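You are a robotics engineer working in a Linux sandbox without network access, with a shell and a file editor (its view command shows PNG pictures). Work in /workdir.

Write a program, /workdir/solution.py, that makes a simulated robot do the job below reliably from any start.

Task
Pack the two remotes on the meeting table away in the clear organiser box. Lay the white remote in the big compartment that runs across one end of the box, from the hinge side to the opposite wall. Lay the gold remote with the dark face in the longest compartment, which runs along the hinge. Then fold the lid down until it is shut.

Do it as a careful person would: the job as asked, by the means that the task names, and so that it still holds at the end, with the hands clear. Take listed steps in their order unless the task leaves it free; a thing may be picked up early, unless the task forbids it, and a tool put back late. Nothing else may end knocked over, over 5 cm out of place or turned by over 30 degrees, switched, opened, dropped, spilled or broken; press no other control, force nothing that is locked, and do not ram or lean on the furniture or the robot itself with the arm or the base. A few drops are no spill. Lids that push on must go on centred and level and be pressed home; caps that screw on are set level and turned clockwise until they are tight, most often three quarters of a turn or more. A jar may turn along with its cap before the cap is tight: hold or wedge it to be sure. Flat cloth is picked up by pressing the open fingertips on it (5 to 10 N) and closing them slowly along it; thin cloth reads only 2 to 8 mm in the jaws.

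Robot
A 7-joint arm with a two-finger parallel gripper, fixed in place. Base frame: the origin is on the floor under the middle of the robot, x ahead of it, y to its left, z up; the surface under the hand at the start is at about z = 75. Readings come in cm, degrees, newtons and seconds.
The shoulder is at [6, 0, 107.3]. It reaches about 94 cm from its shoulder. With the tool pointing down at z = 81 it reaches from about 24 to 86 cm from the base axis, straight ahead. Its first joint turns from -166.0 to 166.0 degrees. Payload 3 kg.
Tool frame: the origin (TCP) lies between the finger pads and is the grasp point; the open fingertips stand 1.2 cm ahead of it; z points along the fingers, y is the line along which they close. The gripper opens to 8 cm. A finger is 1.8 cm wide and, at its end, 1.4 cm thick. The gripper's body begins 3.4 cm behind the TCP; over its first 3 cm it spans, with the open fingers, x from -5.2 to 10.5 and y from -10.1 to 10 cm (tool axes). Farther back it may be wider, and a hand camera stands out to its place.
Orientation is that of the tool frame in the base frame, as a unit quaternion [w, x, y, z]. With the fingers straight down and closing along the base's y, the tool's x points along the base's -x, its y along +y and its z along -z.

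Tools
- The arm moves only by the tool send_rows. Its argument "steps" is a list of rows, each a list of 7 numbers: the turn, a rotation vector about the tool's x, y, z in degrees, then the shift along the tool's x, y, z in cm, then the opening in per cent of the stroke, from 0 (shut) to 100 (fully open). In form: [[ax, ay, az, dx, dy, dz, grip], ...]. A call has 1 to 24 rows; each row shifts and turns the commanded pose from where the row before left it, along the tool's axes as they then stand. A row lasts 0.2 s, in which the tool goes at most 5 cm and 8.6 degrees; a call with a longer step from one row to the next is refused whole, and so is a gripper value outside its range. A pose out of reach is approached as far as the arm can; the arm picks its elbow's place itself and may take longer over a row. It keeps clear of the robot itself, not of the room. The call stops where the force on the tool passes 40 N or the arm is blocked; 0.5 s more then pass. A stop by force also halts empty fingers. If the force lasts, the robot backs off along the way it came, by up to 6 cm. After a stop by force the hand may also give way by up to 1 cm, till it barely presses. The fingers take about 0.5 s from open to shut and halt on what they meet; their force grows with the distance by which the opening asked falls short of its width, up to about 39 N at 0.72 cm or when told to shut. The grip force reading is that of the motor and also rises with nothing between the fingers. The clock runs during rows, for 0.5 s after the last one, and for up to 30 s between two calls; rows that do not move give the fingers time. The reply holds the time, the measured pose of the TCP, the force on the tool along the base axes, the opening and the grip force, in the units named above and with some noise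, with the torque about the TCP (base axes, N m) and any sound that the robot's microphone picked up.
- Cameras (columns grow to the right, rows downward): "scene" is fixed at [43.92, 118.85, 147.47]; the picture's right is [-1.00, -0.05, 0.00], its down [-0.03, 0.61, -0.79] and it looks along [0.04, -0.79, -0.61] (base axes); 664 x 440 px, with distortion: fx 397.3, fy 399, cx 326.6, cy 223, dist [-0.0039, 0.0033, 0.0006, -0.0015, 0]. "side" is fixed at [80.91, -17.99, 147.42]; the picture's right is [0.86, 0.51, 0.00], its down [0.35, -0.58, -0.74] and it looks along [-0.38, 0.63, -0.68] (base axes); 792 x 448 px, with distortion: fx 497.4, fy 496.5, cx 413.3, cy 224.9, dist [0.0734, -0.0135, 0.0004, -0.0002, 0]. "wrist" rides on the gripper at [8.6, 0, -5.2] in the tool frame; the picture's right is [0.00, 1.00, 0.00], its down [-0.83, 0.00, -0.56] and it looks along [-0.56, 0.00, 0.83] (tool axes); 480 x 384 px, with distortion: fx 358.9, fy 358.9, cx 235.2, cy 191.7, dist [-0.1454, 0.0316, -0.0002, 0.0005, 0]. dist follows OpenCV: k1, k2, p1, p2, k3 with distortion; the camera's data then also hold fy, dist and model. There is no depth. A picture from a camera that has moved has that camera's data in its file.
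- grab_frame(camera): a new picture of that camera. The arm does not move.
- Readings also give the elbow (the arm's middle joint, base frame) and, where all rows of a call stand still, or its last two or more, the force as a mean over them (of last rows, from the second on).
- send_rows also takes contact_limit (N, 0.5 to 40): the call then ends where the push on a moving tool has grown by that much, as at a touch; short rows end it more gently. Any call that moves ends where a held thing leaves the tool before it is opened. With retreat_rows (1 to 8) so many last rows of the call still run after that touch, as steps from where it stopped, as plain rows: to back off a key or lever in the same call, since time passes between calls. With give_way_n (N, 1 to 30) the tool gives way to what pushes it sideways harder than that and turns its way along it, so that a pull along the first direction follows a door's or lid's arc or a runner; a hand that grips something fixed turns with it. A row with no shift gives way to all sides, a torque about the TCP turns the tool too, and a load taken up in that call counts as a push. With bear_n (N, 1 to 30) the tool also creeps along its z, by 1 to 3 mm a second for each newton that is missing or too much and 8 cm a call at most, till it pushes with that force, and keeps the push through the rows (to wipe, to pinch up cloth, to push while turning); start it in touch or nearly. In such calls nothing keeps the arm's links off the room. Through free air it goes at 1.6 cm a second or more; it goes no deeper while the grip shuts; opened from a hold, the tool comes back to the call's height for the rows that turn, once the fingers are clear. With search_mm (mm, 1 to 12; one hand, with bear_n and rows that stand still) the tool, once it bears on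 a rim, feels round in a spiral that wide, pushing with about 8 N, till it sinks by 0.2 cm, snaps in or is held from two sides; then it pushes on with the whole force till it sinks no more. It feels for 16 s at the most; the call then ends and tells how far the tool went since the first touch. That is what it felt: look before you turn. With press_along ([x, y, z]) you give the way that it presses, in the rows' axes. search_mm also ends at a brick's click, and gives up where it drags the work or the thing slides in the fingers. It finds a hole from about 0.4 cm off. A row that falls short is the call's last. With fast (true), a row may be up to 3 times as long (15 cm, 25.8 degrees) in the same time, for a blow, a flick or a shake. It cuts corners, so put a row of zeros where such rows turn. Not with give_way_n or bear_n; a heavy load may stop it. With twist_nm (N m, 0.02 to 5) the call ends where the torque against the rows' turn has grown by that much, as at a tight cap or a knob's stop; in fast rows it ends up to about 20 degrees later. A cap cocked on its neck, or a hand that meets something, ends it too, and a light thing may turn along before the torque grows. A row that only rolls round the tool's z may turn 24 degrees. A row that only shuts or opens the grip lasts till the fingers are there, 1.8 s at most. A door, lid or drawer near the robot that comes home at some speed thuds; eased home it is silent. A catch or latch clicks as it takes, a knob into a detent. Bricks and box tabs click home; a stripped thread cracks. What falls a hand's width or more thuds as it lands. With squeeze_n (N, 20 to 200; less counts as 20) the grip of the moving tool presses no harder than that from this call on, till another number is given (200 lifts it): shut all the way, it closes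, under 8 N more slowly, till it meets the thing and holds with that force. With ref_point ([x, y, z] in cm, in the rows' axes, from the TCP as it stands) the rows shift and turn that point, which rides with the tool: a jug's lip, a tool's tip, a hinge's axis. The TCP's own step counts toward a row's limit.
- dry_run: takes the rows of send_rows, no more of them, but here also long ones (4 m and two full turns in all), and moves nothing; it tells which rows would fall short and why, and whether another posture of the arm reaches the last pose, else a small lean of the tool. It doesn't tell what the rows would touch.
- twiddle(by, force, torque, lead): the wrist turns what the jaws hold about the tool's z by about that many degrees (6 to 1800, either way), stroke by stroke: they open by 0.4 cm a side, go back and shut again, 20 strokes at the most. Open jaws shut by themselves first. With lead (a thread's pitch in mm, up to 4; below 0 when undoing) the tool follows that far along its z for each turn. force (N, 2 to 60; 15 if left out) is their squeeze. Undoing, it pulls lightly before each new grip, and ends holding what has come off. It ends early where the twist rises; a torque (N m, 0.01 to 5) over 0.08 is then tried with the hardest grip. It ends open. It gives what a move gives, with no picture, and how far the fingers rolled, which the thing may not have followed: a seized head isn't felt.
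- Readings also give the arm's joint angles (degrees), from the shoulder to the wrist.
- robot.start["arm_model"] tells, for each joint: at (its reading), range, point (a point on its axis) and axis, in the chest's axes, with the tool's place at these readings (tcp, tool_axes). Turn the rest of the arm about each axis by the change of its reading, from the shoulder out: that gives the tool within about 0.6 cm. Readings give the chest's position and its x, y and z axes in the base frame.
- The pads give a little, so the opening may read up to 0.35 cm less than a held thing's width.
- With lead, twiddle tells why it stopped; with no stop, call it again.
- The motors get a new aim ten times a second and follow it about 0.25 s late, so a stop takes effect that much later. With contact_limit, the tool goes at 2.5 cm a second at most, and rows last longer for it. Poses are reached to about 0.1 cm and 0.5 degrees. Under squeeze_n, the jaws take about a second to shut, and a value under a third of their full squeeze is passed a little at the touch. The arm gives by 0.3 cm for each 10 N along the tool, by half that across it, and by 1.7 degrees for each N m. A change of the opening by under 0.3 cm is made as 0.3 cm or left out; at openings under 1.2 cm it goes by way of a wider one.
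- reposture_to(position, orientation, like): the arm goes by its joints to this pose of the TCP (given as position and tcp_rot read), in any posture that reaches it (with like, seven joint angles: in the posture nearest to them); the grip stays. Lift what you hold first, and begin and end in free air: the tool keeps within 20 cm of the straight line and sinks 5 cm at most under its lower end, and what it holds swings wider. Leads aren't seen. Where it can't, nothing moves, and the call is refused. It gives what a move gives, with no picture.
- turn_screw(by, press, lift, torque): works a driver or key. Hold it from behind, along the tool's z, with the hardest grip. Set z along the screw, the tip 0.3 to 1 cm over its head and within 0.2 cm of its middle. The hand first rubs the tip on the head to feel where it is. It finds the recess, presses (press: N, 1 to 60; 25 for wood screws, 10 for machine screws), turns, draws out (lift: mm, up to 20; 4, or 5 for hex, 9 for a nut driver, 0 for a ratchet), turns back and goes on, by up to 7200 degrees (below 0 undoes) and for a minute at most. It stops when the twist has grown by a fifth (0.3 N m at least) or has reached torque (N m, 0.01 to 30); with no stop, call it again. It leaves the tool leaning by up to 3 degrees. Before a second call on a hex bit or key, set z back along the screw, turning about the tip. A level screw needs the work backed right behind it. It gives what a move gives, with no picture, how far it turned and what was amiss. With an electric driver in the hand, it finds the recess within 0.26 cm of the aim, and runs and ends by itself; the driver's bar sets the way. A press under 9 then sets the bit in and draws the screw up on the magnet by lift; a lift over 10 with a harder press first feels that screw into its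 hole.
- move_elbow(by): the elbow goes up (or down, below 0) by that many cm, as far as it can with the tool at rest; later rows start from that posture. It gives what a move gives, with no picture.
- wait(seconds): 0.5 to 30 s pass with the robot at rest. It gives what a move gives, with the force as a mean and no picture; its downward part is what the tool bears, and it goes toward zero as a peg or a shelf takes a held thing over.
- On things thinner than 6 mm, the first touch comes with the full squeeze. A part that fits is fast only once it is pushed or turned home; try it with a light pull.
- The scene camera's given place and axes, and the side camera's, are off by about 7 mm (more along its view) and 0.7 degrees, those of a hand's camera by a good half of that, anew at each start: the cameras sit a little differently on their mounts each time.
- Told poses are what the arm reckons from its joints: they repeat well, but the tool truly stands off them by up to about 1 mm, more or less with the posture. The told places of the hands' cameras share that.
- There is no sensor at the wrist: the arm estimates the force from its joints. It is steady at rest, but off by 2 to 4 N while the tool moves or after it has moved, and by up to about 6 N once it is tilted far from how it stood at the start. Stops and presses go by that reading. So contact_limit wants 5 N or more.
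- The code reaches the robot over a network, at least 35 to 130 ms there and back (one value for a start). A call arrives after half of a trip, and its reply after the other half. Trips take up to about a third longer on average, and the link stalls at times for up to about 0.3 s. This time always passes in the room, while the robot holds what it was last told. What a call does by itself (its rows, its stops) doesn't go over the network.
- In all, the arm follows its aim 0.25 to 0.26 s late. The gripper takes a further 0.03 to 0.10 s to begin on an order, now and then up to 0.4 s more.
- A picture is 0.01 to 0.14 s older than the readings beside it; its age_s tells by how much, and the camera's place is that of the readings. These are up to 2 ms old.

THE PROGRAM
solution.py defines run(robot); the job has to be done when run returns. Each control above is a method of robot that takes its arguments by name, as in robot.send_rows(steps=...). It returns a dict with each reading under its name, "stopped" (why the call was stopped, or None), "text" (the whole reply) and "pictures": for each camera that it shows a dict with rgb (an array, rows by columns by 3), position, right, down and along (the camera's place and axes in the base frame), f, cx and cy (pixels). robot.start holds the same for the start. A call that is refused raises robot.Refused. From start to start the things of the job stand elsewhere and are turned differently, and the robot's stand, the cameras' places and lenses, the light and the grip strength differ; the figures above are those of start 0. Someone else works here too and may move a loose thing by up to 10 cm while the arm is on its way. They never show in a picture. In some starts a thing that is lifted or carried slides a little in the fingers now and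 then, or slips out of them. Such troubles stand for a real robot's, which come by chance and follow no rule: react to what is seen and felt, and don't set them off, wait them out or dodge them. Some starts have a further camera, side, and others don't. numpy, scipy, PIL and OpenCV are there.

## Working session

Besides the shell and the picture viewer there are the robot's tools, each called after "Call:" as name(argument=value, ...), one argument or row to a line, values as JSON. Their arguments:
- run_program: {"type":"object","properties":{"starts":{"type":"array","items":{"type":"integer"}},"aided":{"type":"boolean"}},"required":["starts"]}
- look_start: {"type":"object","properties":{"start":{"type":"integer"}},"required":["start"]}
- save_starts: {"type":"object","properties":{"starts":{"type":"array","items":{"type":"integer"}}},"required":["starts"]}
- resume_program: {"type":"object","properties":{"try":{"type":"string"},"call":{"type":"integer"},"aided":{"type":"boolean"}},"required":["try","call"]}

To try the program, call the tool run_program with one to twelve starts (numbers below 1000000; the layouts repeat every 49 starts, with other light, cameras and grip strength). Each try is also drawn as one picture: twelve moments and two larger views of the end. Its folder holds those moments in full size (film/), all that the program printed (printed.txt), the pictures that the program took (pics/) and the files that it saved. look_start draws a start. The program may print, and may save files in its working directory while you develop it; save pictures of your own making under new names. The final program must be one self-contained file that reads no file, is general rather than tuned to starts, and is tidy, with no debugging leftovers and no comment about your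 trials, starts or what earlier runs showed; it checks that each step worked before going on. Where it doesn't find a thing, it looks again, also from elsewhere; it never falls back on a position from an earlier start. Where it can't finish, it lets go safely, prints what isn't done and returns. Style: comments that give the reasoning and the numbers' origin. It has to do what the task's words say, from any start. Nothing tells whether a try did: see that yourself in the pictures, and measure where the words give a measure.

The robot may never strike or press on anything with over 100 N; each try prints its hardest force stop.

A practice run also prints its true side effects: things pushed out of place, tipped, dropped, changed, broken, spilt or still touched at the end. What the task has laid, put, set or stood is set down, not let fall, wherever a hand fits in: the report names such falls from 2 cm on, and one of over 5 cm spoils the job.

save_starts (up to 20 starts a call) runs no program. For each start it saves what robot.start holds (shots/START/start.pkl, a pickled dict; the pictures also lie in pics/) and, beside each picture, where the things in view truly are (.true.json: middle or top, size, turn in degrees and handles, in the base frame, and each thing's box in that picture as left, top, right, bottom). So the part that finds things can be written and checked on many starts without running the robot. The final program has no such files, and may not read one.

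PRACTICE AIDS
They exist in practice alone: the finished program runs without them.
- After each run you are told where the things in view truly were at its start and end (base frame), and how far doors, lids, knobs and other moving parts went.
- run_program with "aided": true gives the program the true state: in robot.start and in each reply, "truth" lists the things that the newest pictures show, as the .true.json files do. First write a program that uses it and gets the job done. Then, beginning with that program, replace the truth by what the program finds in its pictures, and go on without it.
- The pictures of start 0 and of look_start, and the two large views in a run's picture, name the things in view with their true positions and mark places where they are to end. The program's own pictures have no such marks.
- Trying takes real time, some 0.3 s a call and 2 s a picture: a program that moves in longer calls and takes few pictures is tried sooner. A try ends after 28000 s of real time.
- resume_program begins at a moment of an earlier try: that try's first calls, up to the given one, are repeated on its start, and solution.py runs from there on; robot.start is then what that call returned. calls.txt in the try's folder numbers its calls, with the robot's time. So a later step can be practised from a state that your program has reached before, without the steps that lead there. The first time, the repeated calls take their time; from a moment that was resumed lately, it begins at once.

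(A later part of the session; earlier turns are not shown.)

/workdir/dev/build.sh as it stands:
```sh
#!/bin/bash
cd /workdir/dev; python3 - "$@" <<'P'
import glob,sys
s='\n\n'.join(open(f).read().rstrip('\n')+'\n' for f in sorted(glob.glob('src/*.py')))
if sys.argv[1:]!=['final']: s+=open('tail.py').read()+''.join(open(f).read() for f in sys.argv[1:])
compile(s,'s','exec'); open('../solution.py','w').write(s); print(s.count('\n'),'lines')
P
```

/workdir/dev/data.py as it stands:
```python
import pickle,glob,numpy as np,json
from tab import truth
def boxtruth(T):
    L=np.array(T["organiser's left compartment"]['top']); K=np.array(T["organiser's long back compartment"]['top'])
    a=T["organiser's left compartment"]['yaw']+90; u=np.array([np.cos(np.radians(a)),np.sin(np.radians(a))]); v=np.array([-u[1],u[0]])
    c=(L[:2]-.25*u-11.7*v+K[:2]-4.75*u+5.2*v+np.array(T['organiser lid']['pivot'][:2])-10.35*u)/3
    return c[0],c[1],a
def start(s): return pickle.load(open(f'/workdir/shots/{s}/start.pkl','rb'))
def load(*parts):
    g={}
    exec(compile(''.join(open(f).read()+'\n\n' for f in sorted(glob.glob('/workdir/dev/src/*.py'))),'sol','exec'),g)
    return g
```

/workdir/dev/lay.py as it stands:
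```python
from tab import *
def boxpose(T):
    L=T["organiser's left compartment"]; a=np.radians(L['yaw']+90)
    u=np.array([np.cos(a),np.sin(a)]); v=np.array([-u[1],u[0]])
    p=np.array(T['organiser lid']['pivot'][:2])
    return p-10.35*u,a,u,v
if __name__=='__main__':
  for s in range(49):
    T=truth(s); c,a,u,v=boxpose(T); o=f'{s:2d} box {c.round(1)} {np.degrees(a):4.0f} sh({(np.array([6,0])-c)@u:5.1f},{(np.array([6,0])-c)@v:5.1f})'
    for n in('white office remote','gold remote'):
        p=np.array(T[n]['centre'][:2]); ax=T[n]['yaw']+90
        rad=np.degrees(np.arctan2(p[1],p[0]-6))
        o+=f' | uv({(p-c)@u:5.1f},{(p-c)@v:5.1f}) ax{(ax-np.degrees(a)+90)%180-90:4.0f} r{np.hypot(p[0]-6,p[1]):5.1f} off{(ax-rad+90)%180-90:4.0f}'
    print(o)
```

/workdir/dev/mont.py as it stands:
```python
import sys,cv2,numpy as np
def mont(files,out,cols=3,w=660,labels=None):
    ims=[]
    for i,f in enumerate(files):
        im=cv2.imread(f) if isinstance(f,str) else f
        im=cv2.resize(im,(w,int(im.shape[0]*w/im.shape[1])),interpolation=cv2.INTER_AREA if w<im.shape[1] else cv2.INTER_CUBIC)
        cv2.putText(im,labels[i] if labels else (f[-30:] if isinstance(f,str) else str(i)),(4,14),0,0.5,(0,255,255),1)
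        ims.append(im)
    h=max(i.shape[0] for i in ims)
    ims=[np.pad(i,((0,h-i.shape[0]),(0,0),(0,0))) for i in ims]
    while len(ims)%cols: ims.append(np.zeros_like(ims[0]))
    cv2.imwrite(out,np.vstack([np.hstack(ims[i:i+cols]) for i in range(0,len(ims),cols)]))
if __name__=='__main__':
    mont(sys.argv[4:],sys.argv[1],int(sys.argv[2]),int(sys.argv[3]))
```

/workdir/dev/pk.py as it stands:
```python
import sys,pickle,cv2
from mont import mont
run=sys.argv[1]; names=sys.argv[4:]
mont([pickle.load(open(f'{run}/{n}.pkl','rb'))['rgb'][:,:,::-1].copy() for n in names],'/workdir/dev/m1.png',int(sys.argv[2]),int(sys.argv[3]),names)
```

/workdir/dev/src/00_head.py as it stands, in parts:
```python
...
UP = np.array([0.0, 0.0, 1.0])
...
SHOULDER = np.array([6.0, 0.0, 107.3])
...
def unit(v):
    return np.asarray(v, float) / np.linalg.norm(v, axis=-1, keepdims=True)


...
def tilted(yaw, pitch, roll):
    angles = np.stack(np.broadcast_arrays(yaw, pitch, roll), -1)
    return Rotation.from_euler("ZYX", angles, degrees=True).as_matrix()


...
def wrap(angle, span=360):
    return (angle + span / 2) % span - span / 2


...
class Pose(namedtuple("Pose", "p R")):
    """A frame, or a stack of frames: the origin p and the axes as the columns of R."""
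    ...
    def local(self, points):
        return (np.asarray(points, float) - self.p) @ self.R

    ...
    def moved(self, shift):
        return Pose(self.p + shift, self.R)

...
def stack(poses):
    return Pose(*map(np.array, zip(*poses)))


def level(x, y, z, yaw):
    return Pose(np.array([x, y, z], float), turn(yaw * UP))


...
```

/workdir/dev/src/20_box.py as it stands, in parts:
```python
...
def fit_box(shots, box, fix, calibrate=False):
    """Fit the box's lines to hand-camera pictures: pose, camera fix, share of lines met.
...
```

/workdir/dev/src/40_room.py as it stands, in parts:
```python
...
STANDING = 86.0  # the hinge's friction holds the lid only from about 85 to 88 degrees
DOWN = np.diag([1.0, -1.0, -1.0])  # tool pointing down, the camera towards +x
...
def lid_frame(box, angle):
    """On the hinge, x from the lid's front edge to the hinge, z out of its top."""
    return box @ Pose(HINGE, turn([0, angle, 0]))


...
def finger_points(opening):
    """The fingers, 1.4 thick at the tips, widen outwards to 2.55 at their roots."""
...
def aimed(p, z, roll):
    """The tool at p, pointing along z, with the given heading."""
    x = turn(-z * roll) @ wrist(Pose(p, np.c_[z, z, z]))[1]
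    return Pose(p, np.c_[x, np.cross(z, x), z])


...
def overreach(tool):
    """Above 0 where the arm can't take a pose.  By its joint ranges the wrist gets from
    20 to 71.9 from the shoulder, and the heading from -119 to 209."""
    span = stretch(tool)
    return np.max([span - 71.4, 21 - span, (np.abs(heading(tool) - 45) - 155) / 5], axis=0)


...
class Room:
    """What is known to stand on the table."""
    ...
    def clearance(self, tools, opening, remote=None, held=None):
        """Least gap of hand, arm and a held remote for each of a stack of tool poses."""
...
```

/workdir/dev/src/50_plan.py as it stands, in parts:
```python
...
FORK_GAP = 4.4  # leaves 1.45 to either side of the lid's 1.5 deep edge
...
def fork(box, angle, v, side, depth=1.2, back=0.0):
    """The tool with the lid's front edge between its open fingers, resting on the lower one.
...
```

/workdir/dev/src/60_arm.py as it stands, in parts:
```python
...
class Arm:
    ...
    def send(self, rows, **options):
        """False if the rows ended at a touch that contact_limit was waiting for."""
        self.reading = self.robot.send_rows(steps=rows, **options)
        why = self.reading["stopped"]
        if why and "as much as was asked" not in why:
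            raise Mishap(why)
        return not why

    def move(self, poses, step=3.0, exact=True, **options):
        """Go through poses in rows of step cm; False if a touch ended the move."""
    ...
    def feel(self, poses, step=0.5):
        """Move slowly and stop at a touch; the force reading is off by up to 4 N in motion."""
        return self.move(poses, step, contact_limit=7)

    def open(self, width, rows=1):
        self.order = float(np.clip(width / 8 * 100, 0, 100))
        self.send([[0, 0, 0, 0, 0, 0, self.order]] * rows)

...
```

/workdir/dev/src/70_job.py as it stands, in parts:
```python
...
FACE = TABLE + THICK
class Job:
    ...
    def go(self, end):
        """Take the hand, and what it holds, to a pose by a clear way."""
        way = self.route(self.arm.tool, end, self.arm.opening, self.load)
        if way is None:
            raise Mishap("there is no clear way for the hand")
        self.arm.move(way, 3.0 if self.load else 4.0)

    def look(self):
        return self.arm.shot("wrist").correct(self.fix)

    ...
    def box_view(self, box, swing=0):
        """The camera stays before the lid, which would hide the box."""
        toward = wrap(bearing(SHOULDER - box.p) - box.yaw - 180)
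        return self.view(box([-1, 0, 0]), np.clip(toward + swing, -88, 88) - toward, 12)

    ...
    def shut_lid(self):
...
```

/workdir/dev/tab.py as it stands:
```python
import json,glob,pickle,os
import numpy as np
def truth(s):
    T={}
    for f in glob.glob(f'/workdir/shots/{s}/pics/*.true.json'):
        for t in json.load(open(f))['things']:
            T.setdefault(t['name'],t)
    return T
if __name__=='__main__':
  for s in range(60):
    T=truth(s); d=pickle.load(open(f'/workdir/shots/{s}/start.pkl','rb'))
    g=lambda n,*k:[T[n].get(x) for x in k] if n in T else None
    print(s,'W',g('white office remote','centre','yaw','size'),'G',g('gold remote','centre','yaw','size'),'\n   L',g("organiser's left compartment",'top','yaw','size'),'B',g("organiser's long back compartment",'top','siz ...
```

```bash
cd /workdir/dev && export OMP_NUM_THREADS=1 OPENBLAS_NUM_THREADS=1 && python3 lay.py && time python3 t11.py
```

```text
 0 box [58.4 36. ]    0 sh(-52.4,-36.0) | uv( -8.6, 37.1) ax  88 r 85.2 off  29 | uv(-20.5,-12.1) ax -38 r 39.9 off -75
 1 box [58.4 31. ]    0 sh(-52.4,-31.0) | uv(  1.2, 31.1) ax  42 r 82.0 off  -7 | uv(-18.8,-22.3) ax  24 r 34.7 off   9
 2 box [58.4 31. ]    0 sh(-52.4,-31.0) | uv(  4.0, 32.9) ax  12 r 85.2 off -37 | uv(-21.3,-18.8) ax  30 r 33.4 off   9
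 3 box [58.4 36. ]    0 sh(-52.4,-36.0) | uv(  4.2, 25.6) ax   5 r 83.7 off -42 | uv(-23.5, 19.9) ax  65 r 62.9 off   2
 4 box [58.4 31. ]    0 sh(-52.4,-31.0) | uv( -5.5, 35.3) ax  45 r 81.2 off -10 | uv(-20.1, 15.4) ax  22 r 56.5 off -33
 5 box [63.4 31. ]    0 sh(-57.4,-31.0) | uv(-19.4, 29.0) ax  76 r 71.0 off  18 | uv(-17.3,  5.2) ax  59 r 54.0 off  17
 6 box [53.4 26. ]    0 sh(-47.4,-26.0) | uv(-15.9, 43.3) ax -11 r 76.1 off -77 | uv(-18.6, 10.0) ax -88 r 46.1 off  41
 7 box [53.4 36. ]    0 sh(-47.4,-36.0) | uv(  8.8, 31.4) ax  36 r 87.8 off -14 | uv(-20.0,-20.4) ax -53 r 31.5 off -83
 8 box [53.4 31. ]    0 sh(-47.4,-31.0) | uv( -4.4, 41.7) ax  14 r 84.5 off -45 | uv(-22.6,-23.2) ax  19 r 26.0 off   2
 9 box [54.8 35. ]   45 sh(-59.2,  9.8) | uv( 15.5, 32.5) ax -56 r 78.1 off -73 | uv(-18.7, 21.7) ax -36 r 42.2 off -52
10 box [58.4 31. ]    0 sh(-52.4,-31.0) | uv( -8.0, 32.5) ax  63 r 77.5 off   8 | uv(-18.1, 14.5) ax  49 r 57.0 off  -4
11 box [68.9 20.9]   45 sh(-59.2, 29.7) | uv( 19.0, 37.8) ax  68 r 78.7 off  62 | uv(-15.1, 17.1) ax -83 r 45.9 off -67
12 box [47.7 42. ]   45 sh(-59.2, -0.2) | uv(  8.2, 47.0) ax   2 r 82.3 off -33 | uv(-18.5, 16.7) ax  70 r 44.0 off  47
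13 box [58.4 26. ]    0 sh(-52.4,-26.0) | uv( -4.6, 36.8) ax  14 r 78.9 off -39 | uv(-22.8, 15.3) ax -21 r 50.8 off -75
14 box [63.4 26. ]    0 sh(-57.4,-26.0) | uv(-17.5, 37.6) ax -78 r 75.1 off  44 | uv(-22.7, 13.9) ax  69 r 52.9 off  20
15 box [54.  53.4]   90 sh(-53.4, 48.0) | uv( 21.1, 39.3) ax   6 r 75.0 off  13 | uv(-25.7, -3.7) ax -90 r 58.7 off -28
16 box [58.4 36. ]    0 sh(-52.4,-36.0) | uv( 19.4, 12.0) ax  56 r 86.4 off  22 | uv(-17.4,  4.2) ax -71 r 53.3 off  60
17 box [58.4 36. ]    0 sh(-52.4,-36.0) | uv( 10.8, 22.8) ax -14 r 86.3 off -57 | uv(-22.2,-17.6) ax -86 r 35.4 off  63
18 box [58.4 26. ]    0 sh(-52.4,-26.0) | uv(-12.1, 44.4) ax -54 r 81.1 off  66 | uv(-19.3,-22.4) ax  87 r 33.3 off  81
19 box [58.4 31. ]    0 sh(-52.4,-31.0) | uv( -4.1, 43.5) ax  36 r 88.8 off -21 | uv(-14.0, -2.4) ax -87 r 47.9 off  56
20 box [58.4 31. ]    0 sh(-52.4,-31.0) | uv( 12.5, 29.7) ax  62 r 88.9 off  19 | uv(-18.6, 20.6) ax  14 r 61.7 off -43
21 box [53.4 31. ]    0 sh(-47.4,-31.0) | uv(  3.9, 40.3) ax  72 r 87.8 off  18 | uv(-15.5, -3.3) ax -78 r 42.2 off  61
22 box [58.4 31. ]    0 sh(-52.4,-31.0) | uv(-21.3, 37.8) ax  47 r 75.5 off -19 | uv(-18.3, 13.1) ax   9 r 55.7 off -43
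23 box [68.9 20.9]   45 sh(-59.2, 29.7) | uv(  0.7, 46.7) ax -90 r 62.3 off  74 | uv(-24.2,  7.6) ax  78 r 41.4 off -70
24 box [58.4 31. ]    0 sh(-52.4,-31.0) | uv( 17.8, 15.8) ax  73 r 84.4 off  39 | uv(-21.1, 14.0) ax   1 r 54.8 off -54
25 box [22.9 59.7]   45 sh(-54.1,-30.3) | uv( -7.1, 21.3) ax   5 r 69.8 off -43 | uv(-24.8,-20.3) ax  72 r 31.0 off  53
26 box [53.4 31. ]    0 sh(-47.4,-31.0) | uv(-16.7, 34.7) ax -31 r 72.5 off  84 | uv(-16.8,  4.4) ax  66 r 46.8 off  17
27 box [ 66.8 -23. ]  -45 sh(-59.2,-26.7) | uv( -8.2, 46.5) ax  57 r 89.2 off   2 | uv(-18.8, -6.1) ax  82 r 45.4 off  55
28 box [ 26.  -53.4]  270 sh(-53.4,-20.0) | uv(-11.7, 33.5) ax -16 r 67.8 off -68 | uv(-22.9, -9.6) ax  24 r 32.2 off   5
29 box [53.4 31. ]    0 sh(-47.4,-31.0) | uv(-15.1, 15.5) ax  83 r 56.6 off  28 | uv(-18.7, -4.1) ax -45 r 39.3 off -88
30 box [58.4 31. ]    0 sh(-52.4,-31.0) | uv(-14.2, 30.9) ax  88 r 72.7 off  30 | uv(-20.5,  5.8) ax  27 r 48.7 off -22
31 box [ 26.  -58.4]  270 sh(-58.4,-20.0) | uv(-12.0, 36.0) ax  -1 r 72.8 off -51 | uv(-23.6,-20.2) ax  88 r 34.8 off  88
32 box [58.4 26. ]    0 sh(-52.4,-26.0) | uv(-17.4, 36.6) ax  37 r 71.7 off -24 | uv(-17.8, -1.6) ax -63 r 42.3 off  82
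33 box [54.  53.4]   90 sh(-53.4, 48.0) | uv( 23.6, 33.0) ax -71 r 78.5 off -60 | uv(-21.2, 19.1) ax  30 r 43.3 off  72
34 box [54.8 27.9]   45 sh(-54.2, 14.8) | uv( 11.0, 44.8) ax -80 r 71.8 off  75 | uv(-14.6,-21.4) ax  86 r 53.7 off -52
35 box [58.4 36. ]    0 sh(-52.4,-36.0) | uv( -5.8, 42.2) ax  59 r 91.0 off  -0 | uv(-21.0,-12.5) ax -90 r 39.2 off  53
36 box [63.4 26. ]    0 sh(-57.4,-26.0) | uv( 18.4, 10.7) ax -52 r 84.2 off -78 | uv(-20.4,-10.0) ax  69 r 40.3 off  46
37 box [58.4 26. ]    0 sh(-52.4,-26.0) | uv(-19.3, 14.5) ax -22 r 52.3 off -73 | uv(-21.5, -5.5) ax  72 r 37.1 off  38
38 box [63.4 36. ]    0 sh(-57.4,-36.0) | uv(-16.8, 30.6) ax -78 r 78.0 off  43 | uv(-19.4,-14.8) ax  59 r 43.5 off  30
39 box [58.4 31. ]    0 sh(-52.4,-31.0) | uv(-18.0, 42.3) ax -90 r 81.0 off  25 | uv(-19.8,-18.9) ax  87 r 34.8 off  67
40 box [58.4 31. ]    0 sh(-52.4,-31.0) | uv(-20.7, 19.8) ax -23 r 59.9 off -81 | uv(-24.2,  5.8) ax  86 r 46.4 off  33
41 box [61.8 42.1]   45 sh(-69.2,  9.7) | uv( -9.2, 48.4) ax -29 r 71.4 off -62 | uv(-24.9,-15.5) ax  74 r 50.9 off -76
42 box [44.  53.4]   90 sh(-53.4, 38.0) | uv( 18.0, 35.3) ax  68 r 71.5 off  70 | uv(-17.4,-13.2) ax -89 r 62.6 off -34
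43 box [58.4 31. ]    0 sh(-52.4,-31.0) | uv(-22.2, 20.9) ax  29 r 60.0 off -31 | uv(-18.7,  5.5) ax -59 r 49.7 off  74
44 box [58.4 31. ]    0 sh(-52.4,-31.0) | uv(-11.0, 38.0) ax  78 r 80.5 off  19 | uv(-19.1, 20.3) ax -77 r 61.2 off  46
45 box [58.4 36. ]    0 sh(-52.4,-36.0) | uv(  4.6, 24.3) ax -28 r 83.0 off -75 | uv(-18.4,-21.0) ax  14 r 37.2 off -10
46 box [58.4 31. ]    0 sh(-52.4,-31.0) | uv( 16.4, 10.5) ax  79 r 80.3 off  48 | uv(-22.7,-17.9) ax -55 r 32.5 off -79
47 box [61.8 27.9]   45 sh(-59.2, 19.7) | uv(  2.1, 44.8) ax -71 r 66.2 off  87 | uv(-19.8,-16.4) ax -38 r 53.4 off   5
48 box [58.4 36. ]    0 sh(-52.4,-36.0) | uv(-18.1, 26.0) ax -35 r 70.9 off  84 | uv(-25.3, -1.0) ax -72 r 44.3 off  56
 0 |  n 198 a -1.00 bite 1.40 open 6.9 pitch 10 roll 0 unseen str 68.9 h 34 lay [((1.3), -46)] 1s |  n 1721 a -1.00 bite 1.40 open 6.7 pitch 0 roll 0  str 31.6 h 97 lay [((4.0), 49)] 2s
 1 |  n 698 a 1.00 bite 1.40 open 6.9 pitch 0 roll 0  str 67.8 h 172 lay [((1.4), -39), ((1.4), 140)] 2s |  n 1391 a 1.00 bite 1.40 open 6.7 pitch 0 roll 0  str 33.0 h 8 lay [((4.0), 59)] 2s
 2 |  n 428 a 1.00 bite 1.40 open 6.9 pitch -20 roll -0  str 67.6 h 133 lay [((1.3), 133), ((3.6), -38)] 1s |  n 1357 a 1.00 bite 1.40 open 6.7 pitch 0 roll 0  str 31.8 h 7 lay [((4.0), 59)] 2s
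 3 |  STAGE n 12 a 1.00 bite 0.65 open 6.9 pitch -10 roll 3  str 69.4 h 130 0s |  n 2017 a 1.00 bite 1.40 open 6.7 pitch 0 roll 0  str 60.6 h 2 lay [((4.0), 52)] 2s
 4 |  n 814 a 1.00 bite 1.40 open 6.9 pitch 0 roll 0  str 67.0 h 169 lay [((1.4), -39), ((1.4), 140)] 1s |  n 1840 a -1.00 bite 1.40 open 6.7 pitch 0 roll 0  str 53.4 h -30 lay [((4.0), 56)] 2s
 5 |  n 1073 a 1.00 bite 1.40 open 6.9 pitch 0 roll 0  str 68.9 h 17 lay [((1.4), -36), ((1.4), 142)] 1s |  n 622 a -1.00 bite 1.40 open 6.7 pitch 0 roll 0 unseen str 41.1 h 19 lay [((3.9), 59), ((4.2), -106)] 2s
 6 |  n 1568 a -1.00 bite 1.40 open 6.9 pitch 0 roll 0  str 66.9 h 99 lay [((1.4), 140), ((1.4), -38)] 2s |  n 277 a -1.00 bite 1.40 open 6.7 pitch 20 roll 0  str 48.8 h 32 lay [((3.8), -100), ((3.8), 38)] 2s
 7 |  n 303 a 1.00 bite 1.40 open 6.9 pitch -20 roll -0  str 67.8 h 161 lay [((1.3), 126), ((3.6), -44)] 1s |  n 1929 a -1.00 bite 1.40 open 6.7 pitch 0 roll 0  str 24.6 h 87 lay [((4.0), 45)] 1s
 8 |  n 436 a -1.00 bite 1.40 open 6.9 pitch 20 roll 0  str 68.2 h 123 lay [((1.3), 130), ((3.6), -41)] 1s |  n 877 a 1.00 bite 1.40 open 6.7 pitch 0 roll 0  str 24.9 h 1 lay [((4.0), 55)] 2s
 9 |  n 1176 a -1.00 bite 1.40 open 6.9 pitch 0 roll 0  str 68.4 h 103 lay [((1.4), 178), ((1.4), -1)] 2s |  n 1706 a -1.00 bite 1.40 open 6.7 pitch 0 roll 0  str 31.9 h 121 lay [((3.9), -74), ((4.0), 110)] 2s
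10 |  n 913 a 1.00 bite 1.40 open 6.9 pitch 0 roll 0  str 63.3 h 189 lay [((1.4), -39), ((1.4), 140)] 1s |  n 1230 a 1.00 bite 1.40 open 6.7 pitch 0 roll 0  str 43.8 h 176 lay [((4.0), 59)] 2s
11 |  n 719 a -1.00 bite 1.40 open 6.9 pitch 0 roll 0 unseen str 67.9 h 66 lay [((1.4), 17)] 1s |  n 978 a -1.00 bite 1.40 open 6.7 pitch 0 roll 0  str 36.6 h 106 lay [((3.9), -48), ((4.0), 126)] 2s
12 |  n 704 a -1.00 bite 1.40 open 6.9 pitch 0 roll 0  str 69.0 h 144 lay [((1.4), 168), ((1.4), -11)] 1s |  n 786 a -1.00 bite 1.40 open 6.7 pitch 0 roll 0  str 40.5 h 43 lay [((3.9), -87), ((4.0), 100)] 2s
13 |  n 986 a 1.00 bite 1.40 open 6.9 pitch 0 roll 0  str 66.1 h 138 lay [((1.4), -36), ((1.5), 143)] 2s |  n 1875 a -1.00 bite 1.40 open 6.7 pitch 0 roll 0  str 42.1 h 98 lay [((4.0), 63), ((4.3), -107)] 2s
14 |  n 638 a -1.00 bite 1.40 open 6.9 pitch -10 roll 0  str 69.1 h 44 lay [((1.5), 147), ((1.5), -37)] 1s |  n 1535 a -1.00 bite 1.40 open 6.7 pitch 0 roll 0  str 50.4 h 18 lay [((4.0), 66), ((4.2), -107)] 2s
15 |  n 1071 a 1.00 bite 1.40 open 6.9 pitch 20 roll 0  str 67.2 h 14 lay [((1.6), 44)] 1s |  n 2100 a -1.00 bite 1.40 open 6.7 pitch 0 roll 0  str 55.7 h -26 lay [((4.0), -27), ((4.0), 138)] 2s
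16 | NONE |  n 281 a -1.00 bite 1.40 open 6.7 pitch 0 roll 0  str 48.5 h 55 lay [((4.0), 49)] 2s
17 | NONE |  n 1495 a 1.00 bite 1.40 open 6.7 pitch 0 roll 0  str 31.1 h 55 lay [((4.0), 52)] 2s
18 |  n 580 a -1.00 bite 1.40 open 6.9 pitch 28 roll 0  str 68.4 h -97 lay [((1.4), 133)] 1s |  n 1587 a -1.00 bite 1.40 open 6.7 pitch 0 roll 0  str 27.7 h 72 lay [((4.0), 63), ((4.3), -107)] 2s
19 |  n 274 a 1.00 bite 1.40 open 6.9 pitch -28 roll -0  str 67.7 h 149 lay [((1.4), 129)] 1s | NONE
20 | SHUT STAGE n 6 a -1.00 bite 0.65 open 6.9 pitch 10 roll 6  str 71.1 h 199 0s |  n 1776 a -1.00 bite 1.40 open 6.7 pitch 0 roll 0  str 49.9 h 133 lay [((4.0), 56)] 2s
21 |  n 193 a -1.00 bite 1.40 open 6.9 pitch 20 roll 0 unseen str 68.1 h 23 lay [((1.3), -50)] 1s |  STAGE n 65 a 1.00 bite 0.90 open 6.7 pitch -0 roll -3  str 36.9 h 54 1s
22 |  n 1162 a -1.00 bite 1.40 open 6.9 pitch 0 roll 0  str 61.6 h 160 lay [((1.4), 140), ((1.4), -38)] 2s |  n 1529 a -1.00 bite 1.40 open 6.7 pitch 0 roll 0  str 44.2 h 132 lay [((4.0), 56)] 2s
23 |  n 1513 a -1.00 bite 1.40 open 6.9 pitch 0 roll 0  str 56.4 h 69 lay [((1.4), 197), ((1.4), 17)] 2s |  n 2100 a 1.00 bite 1.40 open 6.7 pitch 0 roll 0  str 32.6 h 103 lay [((4.0), 125), ((4.0), -57)] 2s
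24 | NONE |  n 1849 a -1.00 bite 1.40 open 6.7 pitch 0 roll 0  str 44.1 h 121 lay [((4.0), 56)] 2s
25 |  n 378 a 1.00 bite 1.40 open 6.9 pitch 0 roll 0  str 57.4 h 134 lay [((1.4), -37), ((1.4), 141)] 2s |  n 1121 a -1.00 bite 1.40 open 6.7 pitch 0 roll 0  str 27.7 h 46 lay [((4.0), 58)] 1s
26 |  n 1840 a 1.00 bite 1.40 open 6.9 pitch 0 roll 0  str 65.4 h 79 lay [((1.4), -42), ((1.5), 137)] 2s |  n 370 a -1.00 bite 1.40 open 6.7 pitch 0 roll 0 unseen str 34.2 h 19 lay [((3.9), 54), ((4.2), -107)] 2s
27 |  n 272 a 1.00 bite 1.40 open 6.9 pitch -20 roll -0  str 68.8 h 182 lay [((1.3), 140), ((3.6), -32)] 1s |  n 497 a -1.00 bite 1.40 open 6.7 pitch 0 roll 0 unseen str 35.1 h 61 lay [((3.9), 63), ((4.0), -106)] 2s
28 |  n 1902 a -1.00 bite 1.40 open 6.9 pitch 0 roll 0  str 57.8 h 107 lay [((1.4), 148), ((1.4), -30)] 2s |  n 1393 a 1.00 bite 1.40 open 6.7 pitch 0 roll 0  str 30.7 h 4 lay [((3.9), -106), ((4.0), 72)] 2s
29 |  n 245 a 1.00 bite 1.40 open 6.9 pitch 0 roll 0  str 54.3 h 25 lay [((1.4), -42), ((1.5), 137)] 2s |  n 1201 a 1.00 bite 1.40 open 6.7 pitch 0 roll 0  str 32.3 h 84 lay [((4.0), 55)] 2s
30 |  n 683 a 1.00 bite 1.40 open 6.9 pitch 10 roll 0  str 67.3 h 30 lay [((1.5), 141), ((1.5), -43)] 1s |  n 1701 a -1.00 bite 1.40 open 6.7 pitch 0 roll 0  str 46.2 h -20 lay [((4.0), 56)] 2s
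31 |  n 1516 a -1.00 bite 1.40 open 6.9 pitch 0 roll 0  str 61.1 h 125 lay [((1.4), 151), ((1.4), -28)] 2s |  n 1830 a -1.00 bite 1.40 open 6.7 pitch 0 roll 0  str 28.4 h 79 lay [((3.9), -106), ((4.0), 77)] 2s
32 |  n 1430 a -1.00 bite 1.40 open 6.9 pitch 0 roll 0  str 58.1 h 154 lay [((1.4), 143), ((1.4), -35)] 2s |  n 651 a -1.00 bite 1.40 open 6.7 pitch 0 roll 0  str 36.1 h 74 lay [((4.0), 63), ((4.3), -107)] 2s
33 |  n 1048 a -1.00 bite 1.40 open 6.9 pitch 0 roll 0  str 67.6 h 116 lay [((1.4), 34), ((4.2), 197)] 2s |  n 1497 a -1.00 bite 1.40 open 6.7 pitch 0 roll 0  str 37.9 h 65 lay [((4.0), -27), ((4.0), 138)] 1s
34 |  n 1551 a -1.00 bite 1.40 open 6.9 pitch 0 roll 0  str 65.6 h 71 lay [((1.4), 183), ((1.4), 3)] 2s |  n 1508 a -1.00 bite 1.40 open 6.7 pitch 0 roll 0  str 49.5 h -47 lay [((3.9), -65), ((4.0), 117)] 2s
35 |  n 212 a 1.00 bite 1.40 open 6.9 pitch -28 roll -0  str 69.0 h 180 lay [((1.4), 126)] 1s |  n 1360 a -1.00 bite 1.40 open 6.7 pitch 0 roll 0  str 35.5 h 47 lay [((4.0), 49)] 1s
36 | NONE |  n 1007 a 1.00 bite 1.40 open 6.7 pitch 20 roll 0  str 33.2 h 54 lay [((4.2), 106)] 1s
37 |  n 1438 a 1.00 bite 1.40 open 6.9 pitch 0 roll 0  str 43.2 h 101 lay [((1.4), -36), ((1.5), 143)] 2s |  n 1096 a -1.00 bite 1.40 open 6.7 pitch 0 roll 0  str 34.3 h 34 lay [((4.0), 63), ((4.3), -107)] 1s
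38 |  n 521 a 1.00 bite 1.40 open 6.9 pitch 0 roll 0 unseen str 65.5 h 47 lay [((1.4), -40)] 1s |  n 748 a 1.00 bite 1.40 open 6.7 pitch 0 roll 0 unseen str 31.6 h 34 lay [((3.9), 57), ((4.2), -107)] 1s
39 |  n 418 a 1.00 bite 1.40 open 6.9 pitch 0 roll 0 unseen str 67.3 h 27 lay [((1.4), -39)] 1s |  n 1369 a -1.00 bite 1.40 open 6.7 pitch 0 roll 0  str 30.3 h 59 lay [((4.0), 56)] 2s
40 |  n 1655 a -1.00 bite 1.40 open 6.9 pitch 0 roll 0  str 51.4 h 93 lay [((1.4), 140), ((1.4), -38)] 2s |  n 1062 a 1.00 bite 1.40 open 6.7 pitch 0 roll 0  str 43.5 h 30 lay [((4.0), 59)] 1s
41 |  n 1720 a 1.00 bite 1.40 open 6.9 pitch 0 roll 0  str 60.7 h 114 lay [((1.4), 178), ((1.4), -2)] 2s |  n 2100 a -1.00 bite 1.40 open 6.7 pitch 0 roll 0  str 42.3 h 97 lay [((3.9), -76), ((4.0), 107)] 2s
42 |  n 1166 a 1.00 bite 1.40 open 6.9 pitch 0 roll 0  str 65.8 h 66 lay [((1.4), 25), ((1.6), 197)] 2s |  n 480 a 1.00 bite 1.40 open 6.7 pitch -10 roll -0  str 62.4 h -30 lay [((3.7), 125), ((3.7), -25)] 2s
43 |  n 1856 a 1.00 bite 1.40 open 6.9 pitch 0 roll 0  str 57.6 h -28 lay [((1.4), -39), ((1.4), 140)] 2s |  n 846 a 1.00 bite 1.40 open 6.7 pitch 0 roll 0  str 43.9 h 68 lay [((4.0), 59)] 2s
44 |  n 481 a -1.00 bite 1.40 open 6.9 pitch 0 roll 0 unseen str 66.5 h 21 lay [((1.4), -40)] 1s |  n 831 a -1.00 bite 1.40 open 6.7 pitch 0 roll 0  str 57.3 h 42 lay [((4.0), 56)] 1s
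45 |  STAGE n 36 a -1.00 bite 0.65 open 6.9 pitch 10 roll -6  str 70.9 h 98 0s |  n 1632 a -1.00 bite 1.40 open 6.7 pitch 0 roll 0  str 35.3 h -9 lay [((4.0), 49)] 2s
46 | NONE |  n 1984 a 1.00 bite 1.40 open 6.7 pitch 0 roll 0  str 25.1 h 91 lay [((4.0), 59)] 2s
47 |  n 1866 a -1.00 bite 1.40 open 6.9 pitch 0 roll 0  str 58.9 h 81 lay [((1.4), 188), ((1.4), 8)] 2s |  n 1625 a 1.00 bite 1.40 open 6.7 pitch 0 roll 0  str 40.3 h 185 lay [((4.0), 119), ((4.0), -62)] 2s
48 |  n 1564 a 1.00 bite 1.40 open 6.9 pitch 0 roll 0  str 63.8 h 79 lay [((1.4), -42), ((1.4), 136)] 2s |  n 1372 a -1.00 bite 1.40 open 6.7 pitch 0 roll 0  str 40.1 h 50 lay [((4.0), 49)] 1s
real	1m15.491s
user	2m17.568s
sys	0m6.650s
```

```bash
cd /workdir/dev && cat > tail.py <<'E'


# ---- development wrapper
import pickle, time, traceback, builtins
_run = run
np.set_printoptions(precision=2, suppress=True, linewidth=220)
_log = open('log.txt', 'w')
def log(*a): builtins.print(*a, file=_log, flush=True)
def print(*a): log('>>', *a); builtins.print(*a)
NAMES = ('white office remote', 'gold remote')
class Spy:
    def __init__(s, robot):
        s.r = robot; s.start = robot.start; s.Refused = robot.Refused; s.n = 0; s.last = robot.start; s.T = {}; s.note(robot.start); s.prev = ''
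    def note(s, o):
        tr = o.get('truth')
        if tr:
            for t in (tr['things'] if isinstance(tr, dict) and 'things' in tr else tr): s.T[t['name']] = t
    def box(s):
        T = s.T; L = np.array(T["organiser's left compartment"]['top']); K = np.array(T["organiser's long back compartment"]['top'])
        a = T["organiser's left compartment"]['yaw'] + 90; u = np.array([np.cos(np.radians(a)), np.sin(np.radians(a))]); v = np.array([-u[1], u[0]])
        c = (L[:2] - .25 * u - 11.7 * v + K[:2] - 4.75 * u + 5.2 * v + np.array(T['organiser lid']['pivot'][:2]) - 10.35 * u) / 3
        return level(c[0], c[1], 0, a)
    def __getattr__(s, name):
        def call(**kw):
            try: o = getattr(s.r, name)(**kw)
            except s.Refused as e:
                log('REFUSED', name, e); raise
            s.n += 1; s.note(o)
            who = '<'.join(f.name for f in traceback.extract_stack()[-2:1:-1] if f.name not in ('send', 'run', '<module>', '_run', 'g', 'shot', 'move'))[:50]
            if name == 'grab_frame':
                d = dict(o['pictures'][kw['camera']]); d['reading'] = {k: v for k, v in s.last.items() if k not in ('pictures', 'truth')}; d['truth'] = dict(s.T); d['who'] = who
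                pickle.dump(d, open(f"p{s.n:03d}_{kw['camera']}.pkl", 'wb'))
                log(f"#{s.n} pic {kw['camera']} {who}")
            elif name == 'dry_run':
                if 'every row' not in o['text']: log(f"#{s.n} dry {o['text'][:260]}")
            else:
                s.last = o
                log(f"#{s.n} t{o.get('t')} {name if name != 'send_rows' else ''} {who} n{len(kw.get('steps', []))} p{o['position']} F{o['ft_force']} w{o['grip_width']} q{np.round(o['joint angles']).astype(int).tolist()} {(o['stopped'] or '')[:70]}", o.get('heard') or '', list(o.get('pictures') or []) if s.n < 6 else '')
                if s.T:
                    try:
                        B = s.box(); L = s.T.get('organiser lid', {})
                        line = f"     lid {L.get('now')} box {B.p[:2].round(1)} {B.yaw:.0f}" + ''.join(f" | {B.local(s.T[k]['centre']).round(1)} {wrap(s.T[k].get('yaw') + 90 - B.yaw):.0f} {s.T[k].get('tilt')}" for k in NAMES if k in s.T)
                    except KeyError as e: line = f'     no {e}'
                    if line != s.prev: log(line)
                    s.prev = line
            return o
        return call
def _wrap(name):
    f = getattr(Job, name)
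    def g(self, *a, **k):
        t = time.time(); r = f(self, *a, **k)
        log(f'== {name} box {self.room.box.p[:2]} {self.room.box.yaw:.2f} fix {self.fix} {time.time() - t:.1f}s', r if name == 'refit_box' else '')
        return r
    setattr(Job, name, g)
for _n in ('survey', 'refit_box'): _wrap(_n)
def run(robot):
    _run(Spy(robot))
E
cat > x1.py <<'E'

def run(robot):
    robot = Spy(robot); job = Job(robot); arm = job.arm
    box = robot.box(); job.room = Room(box, STANDING)
    job.shut_lid()
    job.go(job.box_view(box))
    job.look()
    # close views of the lip
    arm.open(FORK_GAP)
    for v in (3.7,):
        box = job.room.box = robot.box()
        t = fork(box, 0, v, -1, depth=-3.0)
        job.go(t); job.look()
        log('T', {k: v for k, v in robot.T.items() if 'organiser' in k})
E
./build.sh x1.py; sed -n 1,200p e9.py | head -80
```

```text
1056 lines
def run(robot):
    A=Arm(robot)
    c,a,Rb=boxframe(A.truth); B=lambda u,v,z: c+Rb@np.array([u,v,z]); U,V,Z=Rb.T
    sb=np.degrees(np.arctan2(*((SH-c)[1::-1]))); off=(sb-(a+180)+180)%360-180
    angs=np.clip([off-80,off,off+80],-88,88); n=0
    for g in angs:
        R=down(a+g); p=B(-1,0,106)+12*R[:,0]
        travel(A,p,R); A.pic('wrist',f'b{n}'); n+=1
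    A.pic('scene','s0')
    for nm,t in (('white office remote','w'),('gold remote','g')):
        P=np.array(A.truth[nm]['centre']); d=unit((P-SH)*[1,1,0]); y=np.degrees(np.arctan2(d[1],d[0]))
        R=down(y); p=P*[1,1,0]-d*8+[0,0,105]; r=np.linalg.norm((p-SH)[:2]); p-=d*max(0,r-76)
        travel(A,p,R); A.pic('wrist',t+'0')
        if t=='g':
            R=best(P,down(A.truth[nm]['yaw']+90)); travel(A,P*[1,1,0]+2*R[:,0]+[0,0,105],R); A.go(P*[1,1,0]+2*R[:,0]+[0,0,88],R); A.pic('wrist',t+'1'); A.go(A.p+[0,0,17])
    o=robot.dry_run(steps=[[0,0,0,0,0,5,100],[0,0,0,-60,0,0,100],[0,0,0,60,0,0,100],[0,0,170,0,0,0,100],[0,0,170,0,0,0,100]]); print({k:v for k,v in o.items() if k!='truth'})
    print(robot.dry_run(steps=[[0,0,0,0,0,5,100]])['text'])
```

Call:
run_program(
  starts=[46],
  aided=true,
)

```text
start 46: the program ran to its end; ended at 27 s after 13 calls; force stops 0; side effects: none; picture: runs/015_start46/film.png
truly, at the start (base frame, cm): white office remote middle [74.8, 41.5, 75.9], turned 169.0 degrees; organiser's left compartment top [58.7, 42.7, 75.2], turned -90.0 degrees; gold remote middle [35.7, 13.1, 75.9], turned 35.0 degrees; organiser's long back compartment top [63.2, 25.8, 75.2], turned -90.0 degrees; organiser lid middle [69.1, 31.0, 90.4], turned to 86.0 degrees (shut 0.0, open 191.0)
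truly, at the end (base frame, cm): white office remote middle [74.8, 41.5, 75.9], turned 169.0 degrees; organiser's left compartment top [59.7, 42.7, 75.2], turned -91.0 degrees; gold remote middle [35.7, 13.1, 75.9], turned 35.0 degrees; organiser's long back compartment top [63.7, 25.7, 75.2], turned -91.0 degrees; organiser lid middle [59.3, 31.0, 81.3], turned to -0.0 degrees (shut 0.0, open 191.0); organiser latch middle [48.7, 31.2, 80.0], turned to 26.0 degrees (shut 0.0, open 80.0); organiser box middle [59.1, 31.0, 77.7], turned -91.0 degrees; plus key middle [73.1, 40.6, 76.9], slid to -0.0 (shut 0.0, open 0.1); fan key middle [74.0, 42.1, 76.9], slid to -0.0 (shut 0.0, open 0.1); power key middle [74.6, 40.4, 76.9], slid to -0.0 (shut 0.0, open 0.1); lock key middle [74.3, 45.7, 76.9], slid to -0.0 (shut 0.0, open 0.1); minus key middle [76.1, 40.1, 76.9], slid to -0.0 (shut 0.0, open 0.1); mode key middle [75.8, 41.8, 76.9], slid to -0.0 (shut 0.0, open 0.1); clean key middle [75.6, 45.4, 76.9], slid to -0.0 (shut 0.0, open 0.1); pen cap middle [63.1, 8.7, 75.8], turned -96.0 degrees; pen barrel middle [56.2, 5.9, 75.6], turned 176.0 degrees
truly, parts that move: organiser lid turns from 0 (shut) to 191 (open) degrees: 86 at the start, -0 to 86 on the way, -0 at the end; organiser latch turns from 0 (shut) to 80 (open) degrees: 26 at the start, 26 to 26 on the way, 26 at the end; plus key slides from 0 (shut) to 1 (open) mm: -0 at the start, -0 to -0 on the way, -0 at the end; fan key slides from 0 (shut) to 1 (open) mm: -0 at the start, -0 to -0 on the way, -0 at the end; power key slides from 0 (shut) to 1 (open) mm: -0 at the start, -0 to -0 on the way, -0 at the end; mode key slides from 0 (shut) to 1 (open) mm: -0 at the start, -0 to -0 on the way, -0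 at the end; minus key slides from 0 (shut) to 1 (open) mm: -0 at the start, -0 to -0 on the way, -0 at the end; lock key slides from 0 (shut) to 1 (open) mm: -0 at the start, -0 to -0 on the way, -0 at the end
```

```bash
cd /workdir && cat runs/015_start46/log.txt | cut -c1-1800; ls runs/015_start46 runs/015_start46/pics; cd dev; python3 pk.py ../runs/015_start46 2 720 $(cd ../runs/015_start46; ls p*_wrist.pkl | sed 's/.pkl//')
```

```text
#1 t1.0  open<shut_lid n1 p[22.27, 42.76, 124.53] F[0.0, 0.0, 0.0] w4.4 q[66, -18, 2, 112, 1, 86, 69]   []
     lid 86.0 box [58.4 31. ] 0 | [16.4 10.5 75.9] -101 0 | [-22.7 -17.9  75.9] 125 0
#3 t5.8  shut_lid n21 p[67.07, 40.04, 106.26] F[-0.1, 1.3, 0.6] w4.4 q[44, 29, -12, 82, 1, 61, -57]   []
#4 t7.4  shut_lid n5 p[68.25, 39.93, 100.07] F[0.0, 0.3, -0.6] w4.4 q[43, 34, -12, 83, 1, 55, -57]   []
#5 t12.4  shut_lid n22 p[54.02, 40.16, 92.18] F[1.2, -1.4, -0.8] w4.4 q[70, 21, -30, 124, -34, 18, -16]   []
     lid 32.9 box [58.6 31.1] -1 | [16.  10.7 75.9] -100 0 | [-22.6 -18.4  75.9] 126 0
#6 t15.3  shut_lid n12 p[50.69, 39.99, 83.46] F[0.3, 0.1, -1.6] w4.4 q[94, 43, -54, 127, -49, -1, 16]   
     lid 3.6 box [59.1 31. ] -1 | [15.5 10.8 75.9] -100 0 | [-23.1 -18.3  75.9] 126 0
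#7 t17.9  shut_lid n10 p[49.15, 40.03, 83.08] F[1.3, -0.5, -1.5] w4.4 q[101, 46, -59, 129, -49, -4, 20]  thud 
     lid -0.0 box [59.1 31. ] -1 | [15.5 10.8 75.9] -100 0 | [-23.1 -18.3  75.9] 126 0
#8 t19.3  shut_lid n4 p[45.7, 40.01, 89.77] F[1.8, 0.3, -0.7] w4.4 q[112, 32, -66, 136, -52, 6, 16]   
#9 t22.5  go n13 p[47.15, 24.88, 107.15] F[-0.2, -0.6, 0.7] w4.4 q[100, -27, -63, 130, -26, 65, 20]   
#10 pic wrist look
#11 t23.3  open n1 p[47.18, 24.9, 107.12] F[0.1, -0.7, 0.9] w4.4 q[100, -26, -63, 130, -26, 65, 20]   
#12 t26.4  go n12 p[48.52, 34.77, 84.82] F[0.9, -0.2, -0.6] w4.4 q[108, 46, -66, 141, -32, -10, 3]   
#13 pic wrist look
T {"organiser's left compartment": {'name': "organiser's left compartment", 'top': [59.7, 42.7, 75.2], 'size': [10.0, 18.5], 'yaw': -91.0}, "organiser's long back compartment": {'name': "organiser's long back compartment", 'top': [63.7, 25.7, 75.2], 'size': [23.1, 9.6], 'yaw': -91.0}, 'organiser lid': {'name': 'organiser lid', 'centre': [59.3, 31.0, 81.3], 'handles': [[49.3, 27.8, 80.5]], 'moves': 'turns', 'axis': [0.02, 1.0, 0.0], 'pivot': [69.4, 30.7, 80.3], 'now': -0.0, 'shut_open': [0.0, 191.0]}, 'organiser latch': {'name': 'organiser latch', 'centre': [48.7, 31.2, 80.0], 'handles': [[48.3, 31.2, 79.4]], 'moves': 'turns', 'axis': [0.02, 1.0, 0.0], 'pivot': [49.1, 31.2, 80.9], 'now': 26.0, 'shut_open': [0.0, 80.0]}, 'organiser box': {'name': 'organiser box', 'centre': [59.1, 31.0, 77.7], 'size': [34.1, 19.6, 5.5], 'yaw': -91.0, 'tilt': 0, 'foot_top_z': [75.0, 80.5]}}
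runs/015_start46:
calls.txt
film
film.png
log.txt
p010_wrist.pkl
p013_wrist.pkl
pics
printed.txt
solution.py

runs/015_start46/pics:
000_scene.json
000_scene.png
000_side.json
000_side.png
000_wrist.json
000_wrist.png
013_wrist.json
013_wrist.png
017_wrist.json
017_wrist.png
```

View /workdir/dev/m1.png

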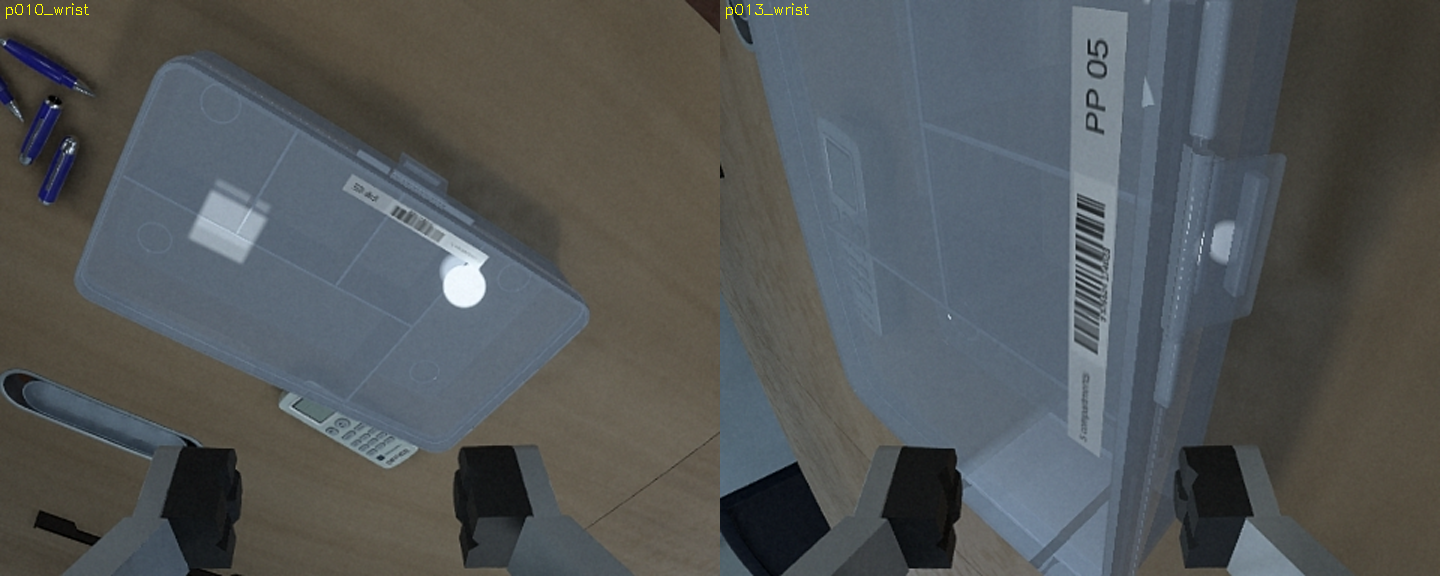

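```bash
cd /workdir/dev && cat ../runs/015_start46/calls.txt | cut -c1-120 | head -20; cat > x2.py <<'E'

def fork(box, angle, v, side, depth=1.2, back=0.0):
    R = box.R @ tilted(0, -np.interp(angle, [0, STANDING], [42, 10]), 0) @ tilted(90 * side, 0, 0) @ DOWN
    edge = lid_frame(box, angle)([-20.4, v, -0.1])
    return Pose(edge + (FORK_GAP / 2 - back) * side * R[:, 1] + (depth - 1.2) * R[:, 2], R)

def run(robot):
    robot = Spy(robot); job = Job(robot); arm = job.arm
    box = robot.box(); job.room = Room(box, 0)
    T = robot.T[NAMES[0]]; pose = level(*T['centre'][:2], FACE, T['yaw'] + 90)
    arm.open(0)
    spot = pose([6.0, 0, 0])
    z = unit(-UP + np.tan(np.radians(10)) * unit((spot - SHOULDER) * [1, 1, 0]))
    tool = aimed(spot, z, 135)
    tips = tool(finger_points(0)); tool = tool.moved(UP * (FACE - tips[:, 2].min()))
    log('gap', job.room.clearance(stack([tool]), 0), overreach(tool))
    job.go(tool.moved(3 * UP)); job.look()
    arm.feel([tool.moved(-0.8 * UP)], 0.3); log(tool.p)
    shift = box.R @ [6, -22, 0]
    for k in range(4):
        d = arm.tool.R.T @ shift / 4
        arm.send([[0] * 7] * 2 + [[0, 0, 0, *map(float, d / 10), 0]] * 10, bear_n=8, press_along=[float(a) for a in arm.tool.R.T @ -UP])
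        log(robot.last['text'][:400])
    job.look()
    arm.move([arm.tool.moved(10 * UP)])
    arm.open(FORK_GAP)
    box = job.room.box = robot.box()
    v, side = -3.6, -1
    under = fork(box, -2.5, v, side)
    job.go(under.moved(box.R @ [-3, 0, 1]))
    arm.move([under.moved(box.R @ [-1.5, 0, 0]), under], 0.4); job.look()
    for a0, a1 in ((-2.5, 1), (1, 6), (6, 15), (15, 30), (30, 50), (50, 70)):
        arm.move([fork(box, a, v, side) for a in np.linspace(a0, a1, 4)[1:]], 0.7)
    shot = job.look(); log(fit_box([shot], box, job.fix))
    box = robot.box()
    for a in (78, 83, 85, 86.2):
        arm.move([fork(box, a, v, side)], 0.3)
    t = fork(box, 86.2, v, side, back=1.3); arm.move([t], 0.3); job.look()
    arm.move([t.moved(-6 * t.R[:, 2])], 1); job.room.lid = 86
    job.go(job.box_view(box)); job.look()
E
./build.sh x2.py
```

```text
1 1.0 s send_rows
2 1.1 s dry_run
3 5.8 s send_rows
4 7.4 s send_rows
5 12.4 s send_rows
6 15.3 s send_rows
7 17.9 s send_rows
8 19.3 s send_rows
9 22.5 s send_rows
10 22.5 s grab_frame
11 23.3 s send_rows
12 26.4 s send_rows
13 26.5 s grab_frame
1082 lines
```

Call:
resume_program(
  try="015_start46",
  call=9,
  aided=true,
)

```text
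start 46: the program crashed; ended at 30 s after 3 calls; force stops 0; side effects: none; picture: runs/016_start46/film.png
truly, at the start (base frame, cm): white office remote middle [74.8, 41.5, 75.9], turned 169.0 degrees; organiser's left compartment top [58.7, 42.7, 75.2], turned -90.0 degrees; gold remote middle [35.7, 13.1, 75.9], turned 35.0 degrees; organiser's long back compartment top [63.2, 25.8, 75.2], turned -90.0 degrees; organiser lid middle [69.1, 31.0, 90.4], turned to 86.0 degrees (shut 0.0, open 191.0)
truly, at the end (base frame, cm): white office remote middle [74.8, 41.5, 75.9], turned 169.0 degrees; organiser's left compartment top [59.7, 42.7, 75.2], turned -91.0 degrees; gold remote middle [35.7, 13.1, 75.9], turned 35.0 degrees; organiser's long back compartment top [63.7, 25.7, 75.2], turned -91.0 degrees; organiser lid middle [59.3, 31.0, 81.3], turned to -0.0 degrees (shut 0.0, open 191.0); plus key middle [73.1, 40.6, 76.9], slid to -0.0 (shut 0.0, open 0.1); power key middle [74.6, 40.4, 76.9], slid to -0.0 (shut 0.0, open 0.1); minus key middle [76.1, 40.1, 76.9], slid to -0.0 (shut 0.0, open 0.1); fan key middle [74.0, 42.1, 76.9], slid to -0.0 (shut 0.0, open 0.1); mode key middle [75.8, 41.8, 76.9], slid to -0.0 (shut 0.0, open 0.1); turbo key middle [73.9, 43.5, 76.9], slid to -0.0 (shut 0.0, open 0.1); sleep key middle [75.2, 43.3, 76.9], slid to -0.0 (shut 0.0, open 0.1); swing key middle [76.4, 43.1, 76.9], slid to -0.0 (shut 0.0, open 0.1); light key middle [74.1, 44.6, 76.9], slid to -0.0 (shut 0.0, open 0.1); quiet key middle [75.4, 44.4, 76.9], slid to -0.0 (shut 0.0, open 0.1); eco key middle [76.6, 44.1, 76.9], slid to -0.0 (shut 0.0, open 0.1)
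truly, parts that move: organiser lid turns from 0 (shut) to 191 (open) degrees: 86 at the start, -0 to 86 on the way, -0 at the end; organiser latch turns from 0 (shut) to 80 (open) degrees: 26 at the start, 26 to 26 on the way, 26 at the end; plus key slides from 0 (shut) to 1 (open) mm: -0 at the start, -0 to -0 on the way, -0 at the end; fan key slides from 0 (shut) to 1 (open) mm: -0 at the start, -0 to -0 on the way, -0 at the end; power key slides from 0 (shut) to 1 (open) mm: -0 at the start, -0 to -0 on the way, -0 at the end; mode key slides from 0 (shut) to 1 (open) mm: -0 at the start, -0 to -0 on the way, -0 at the end; minus key slides from 0 (shut) to 1 (open) mm: -0 at the start, -0 to -0 on the way, -0 at the end; lock key slides from 0 (shut) to 1 (open) mm: -0 at the start, -0 to -0 on the way, -0 at the end
Traceback (most recent call last):
  File "solution.py", line 1059, in run
    job.go(tool.moved(3 * UP)); job.look()
    ~~~~~~^^^^^^^^^^^^^^^^^^^^
  File "solution.py", line 768, in go
    self.arm.move(way, 3.0 if self.load else 4.0)
    ~~~~~~~~~~~~~^^^^^^^^^^^^^^^^^^^^^^^^^^^^^^^^
  File "solution.py", line 728, in move
    raise Mishap("the arm fell short of its way")
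<run_path>.Mishap: the arm fell short of its way
```

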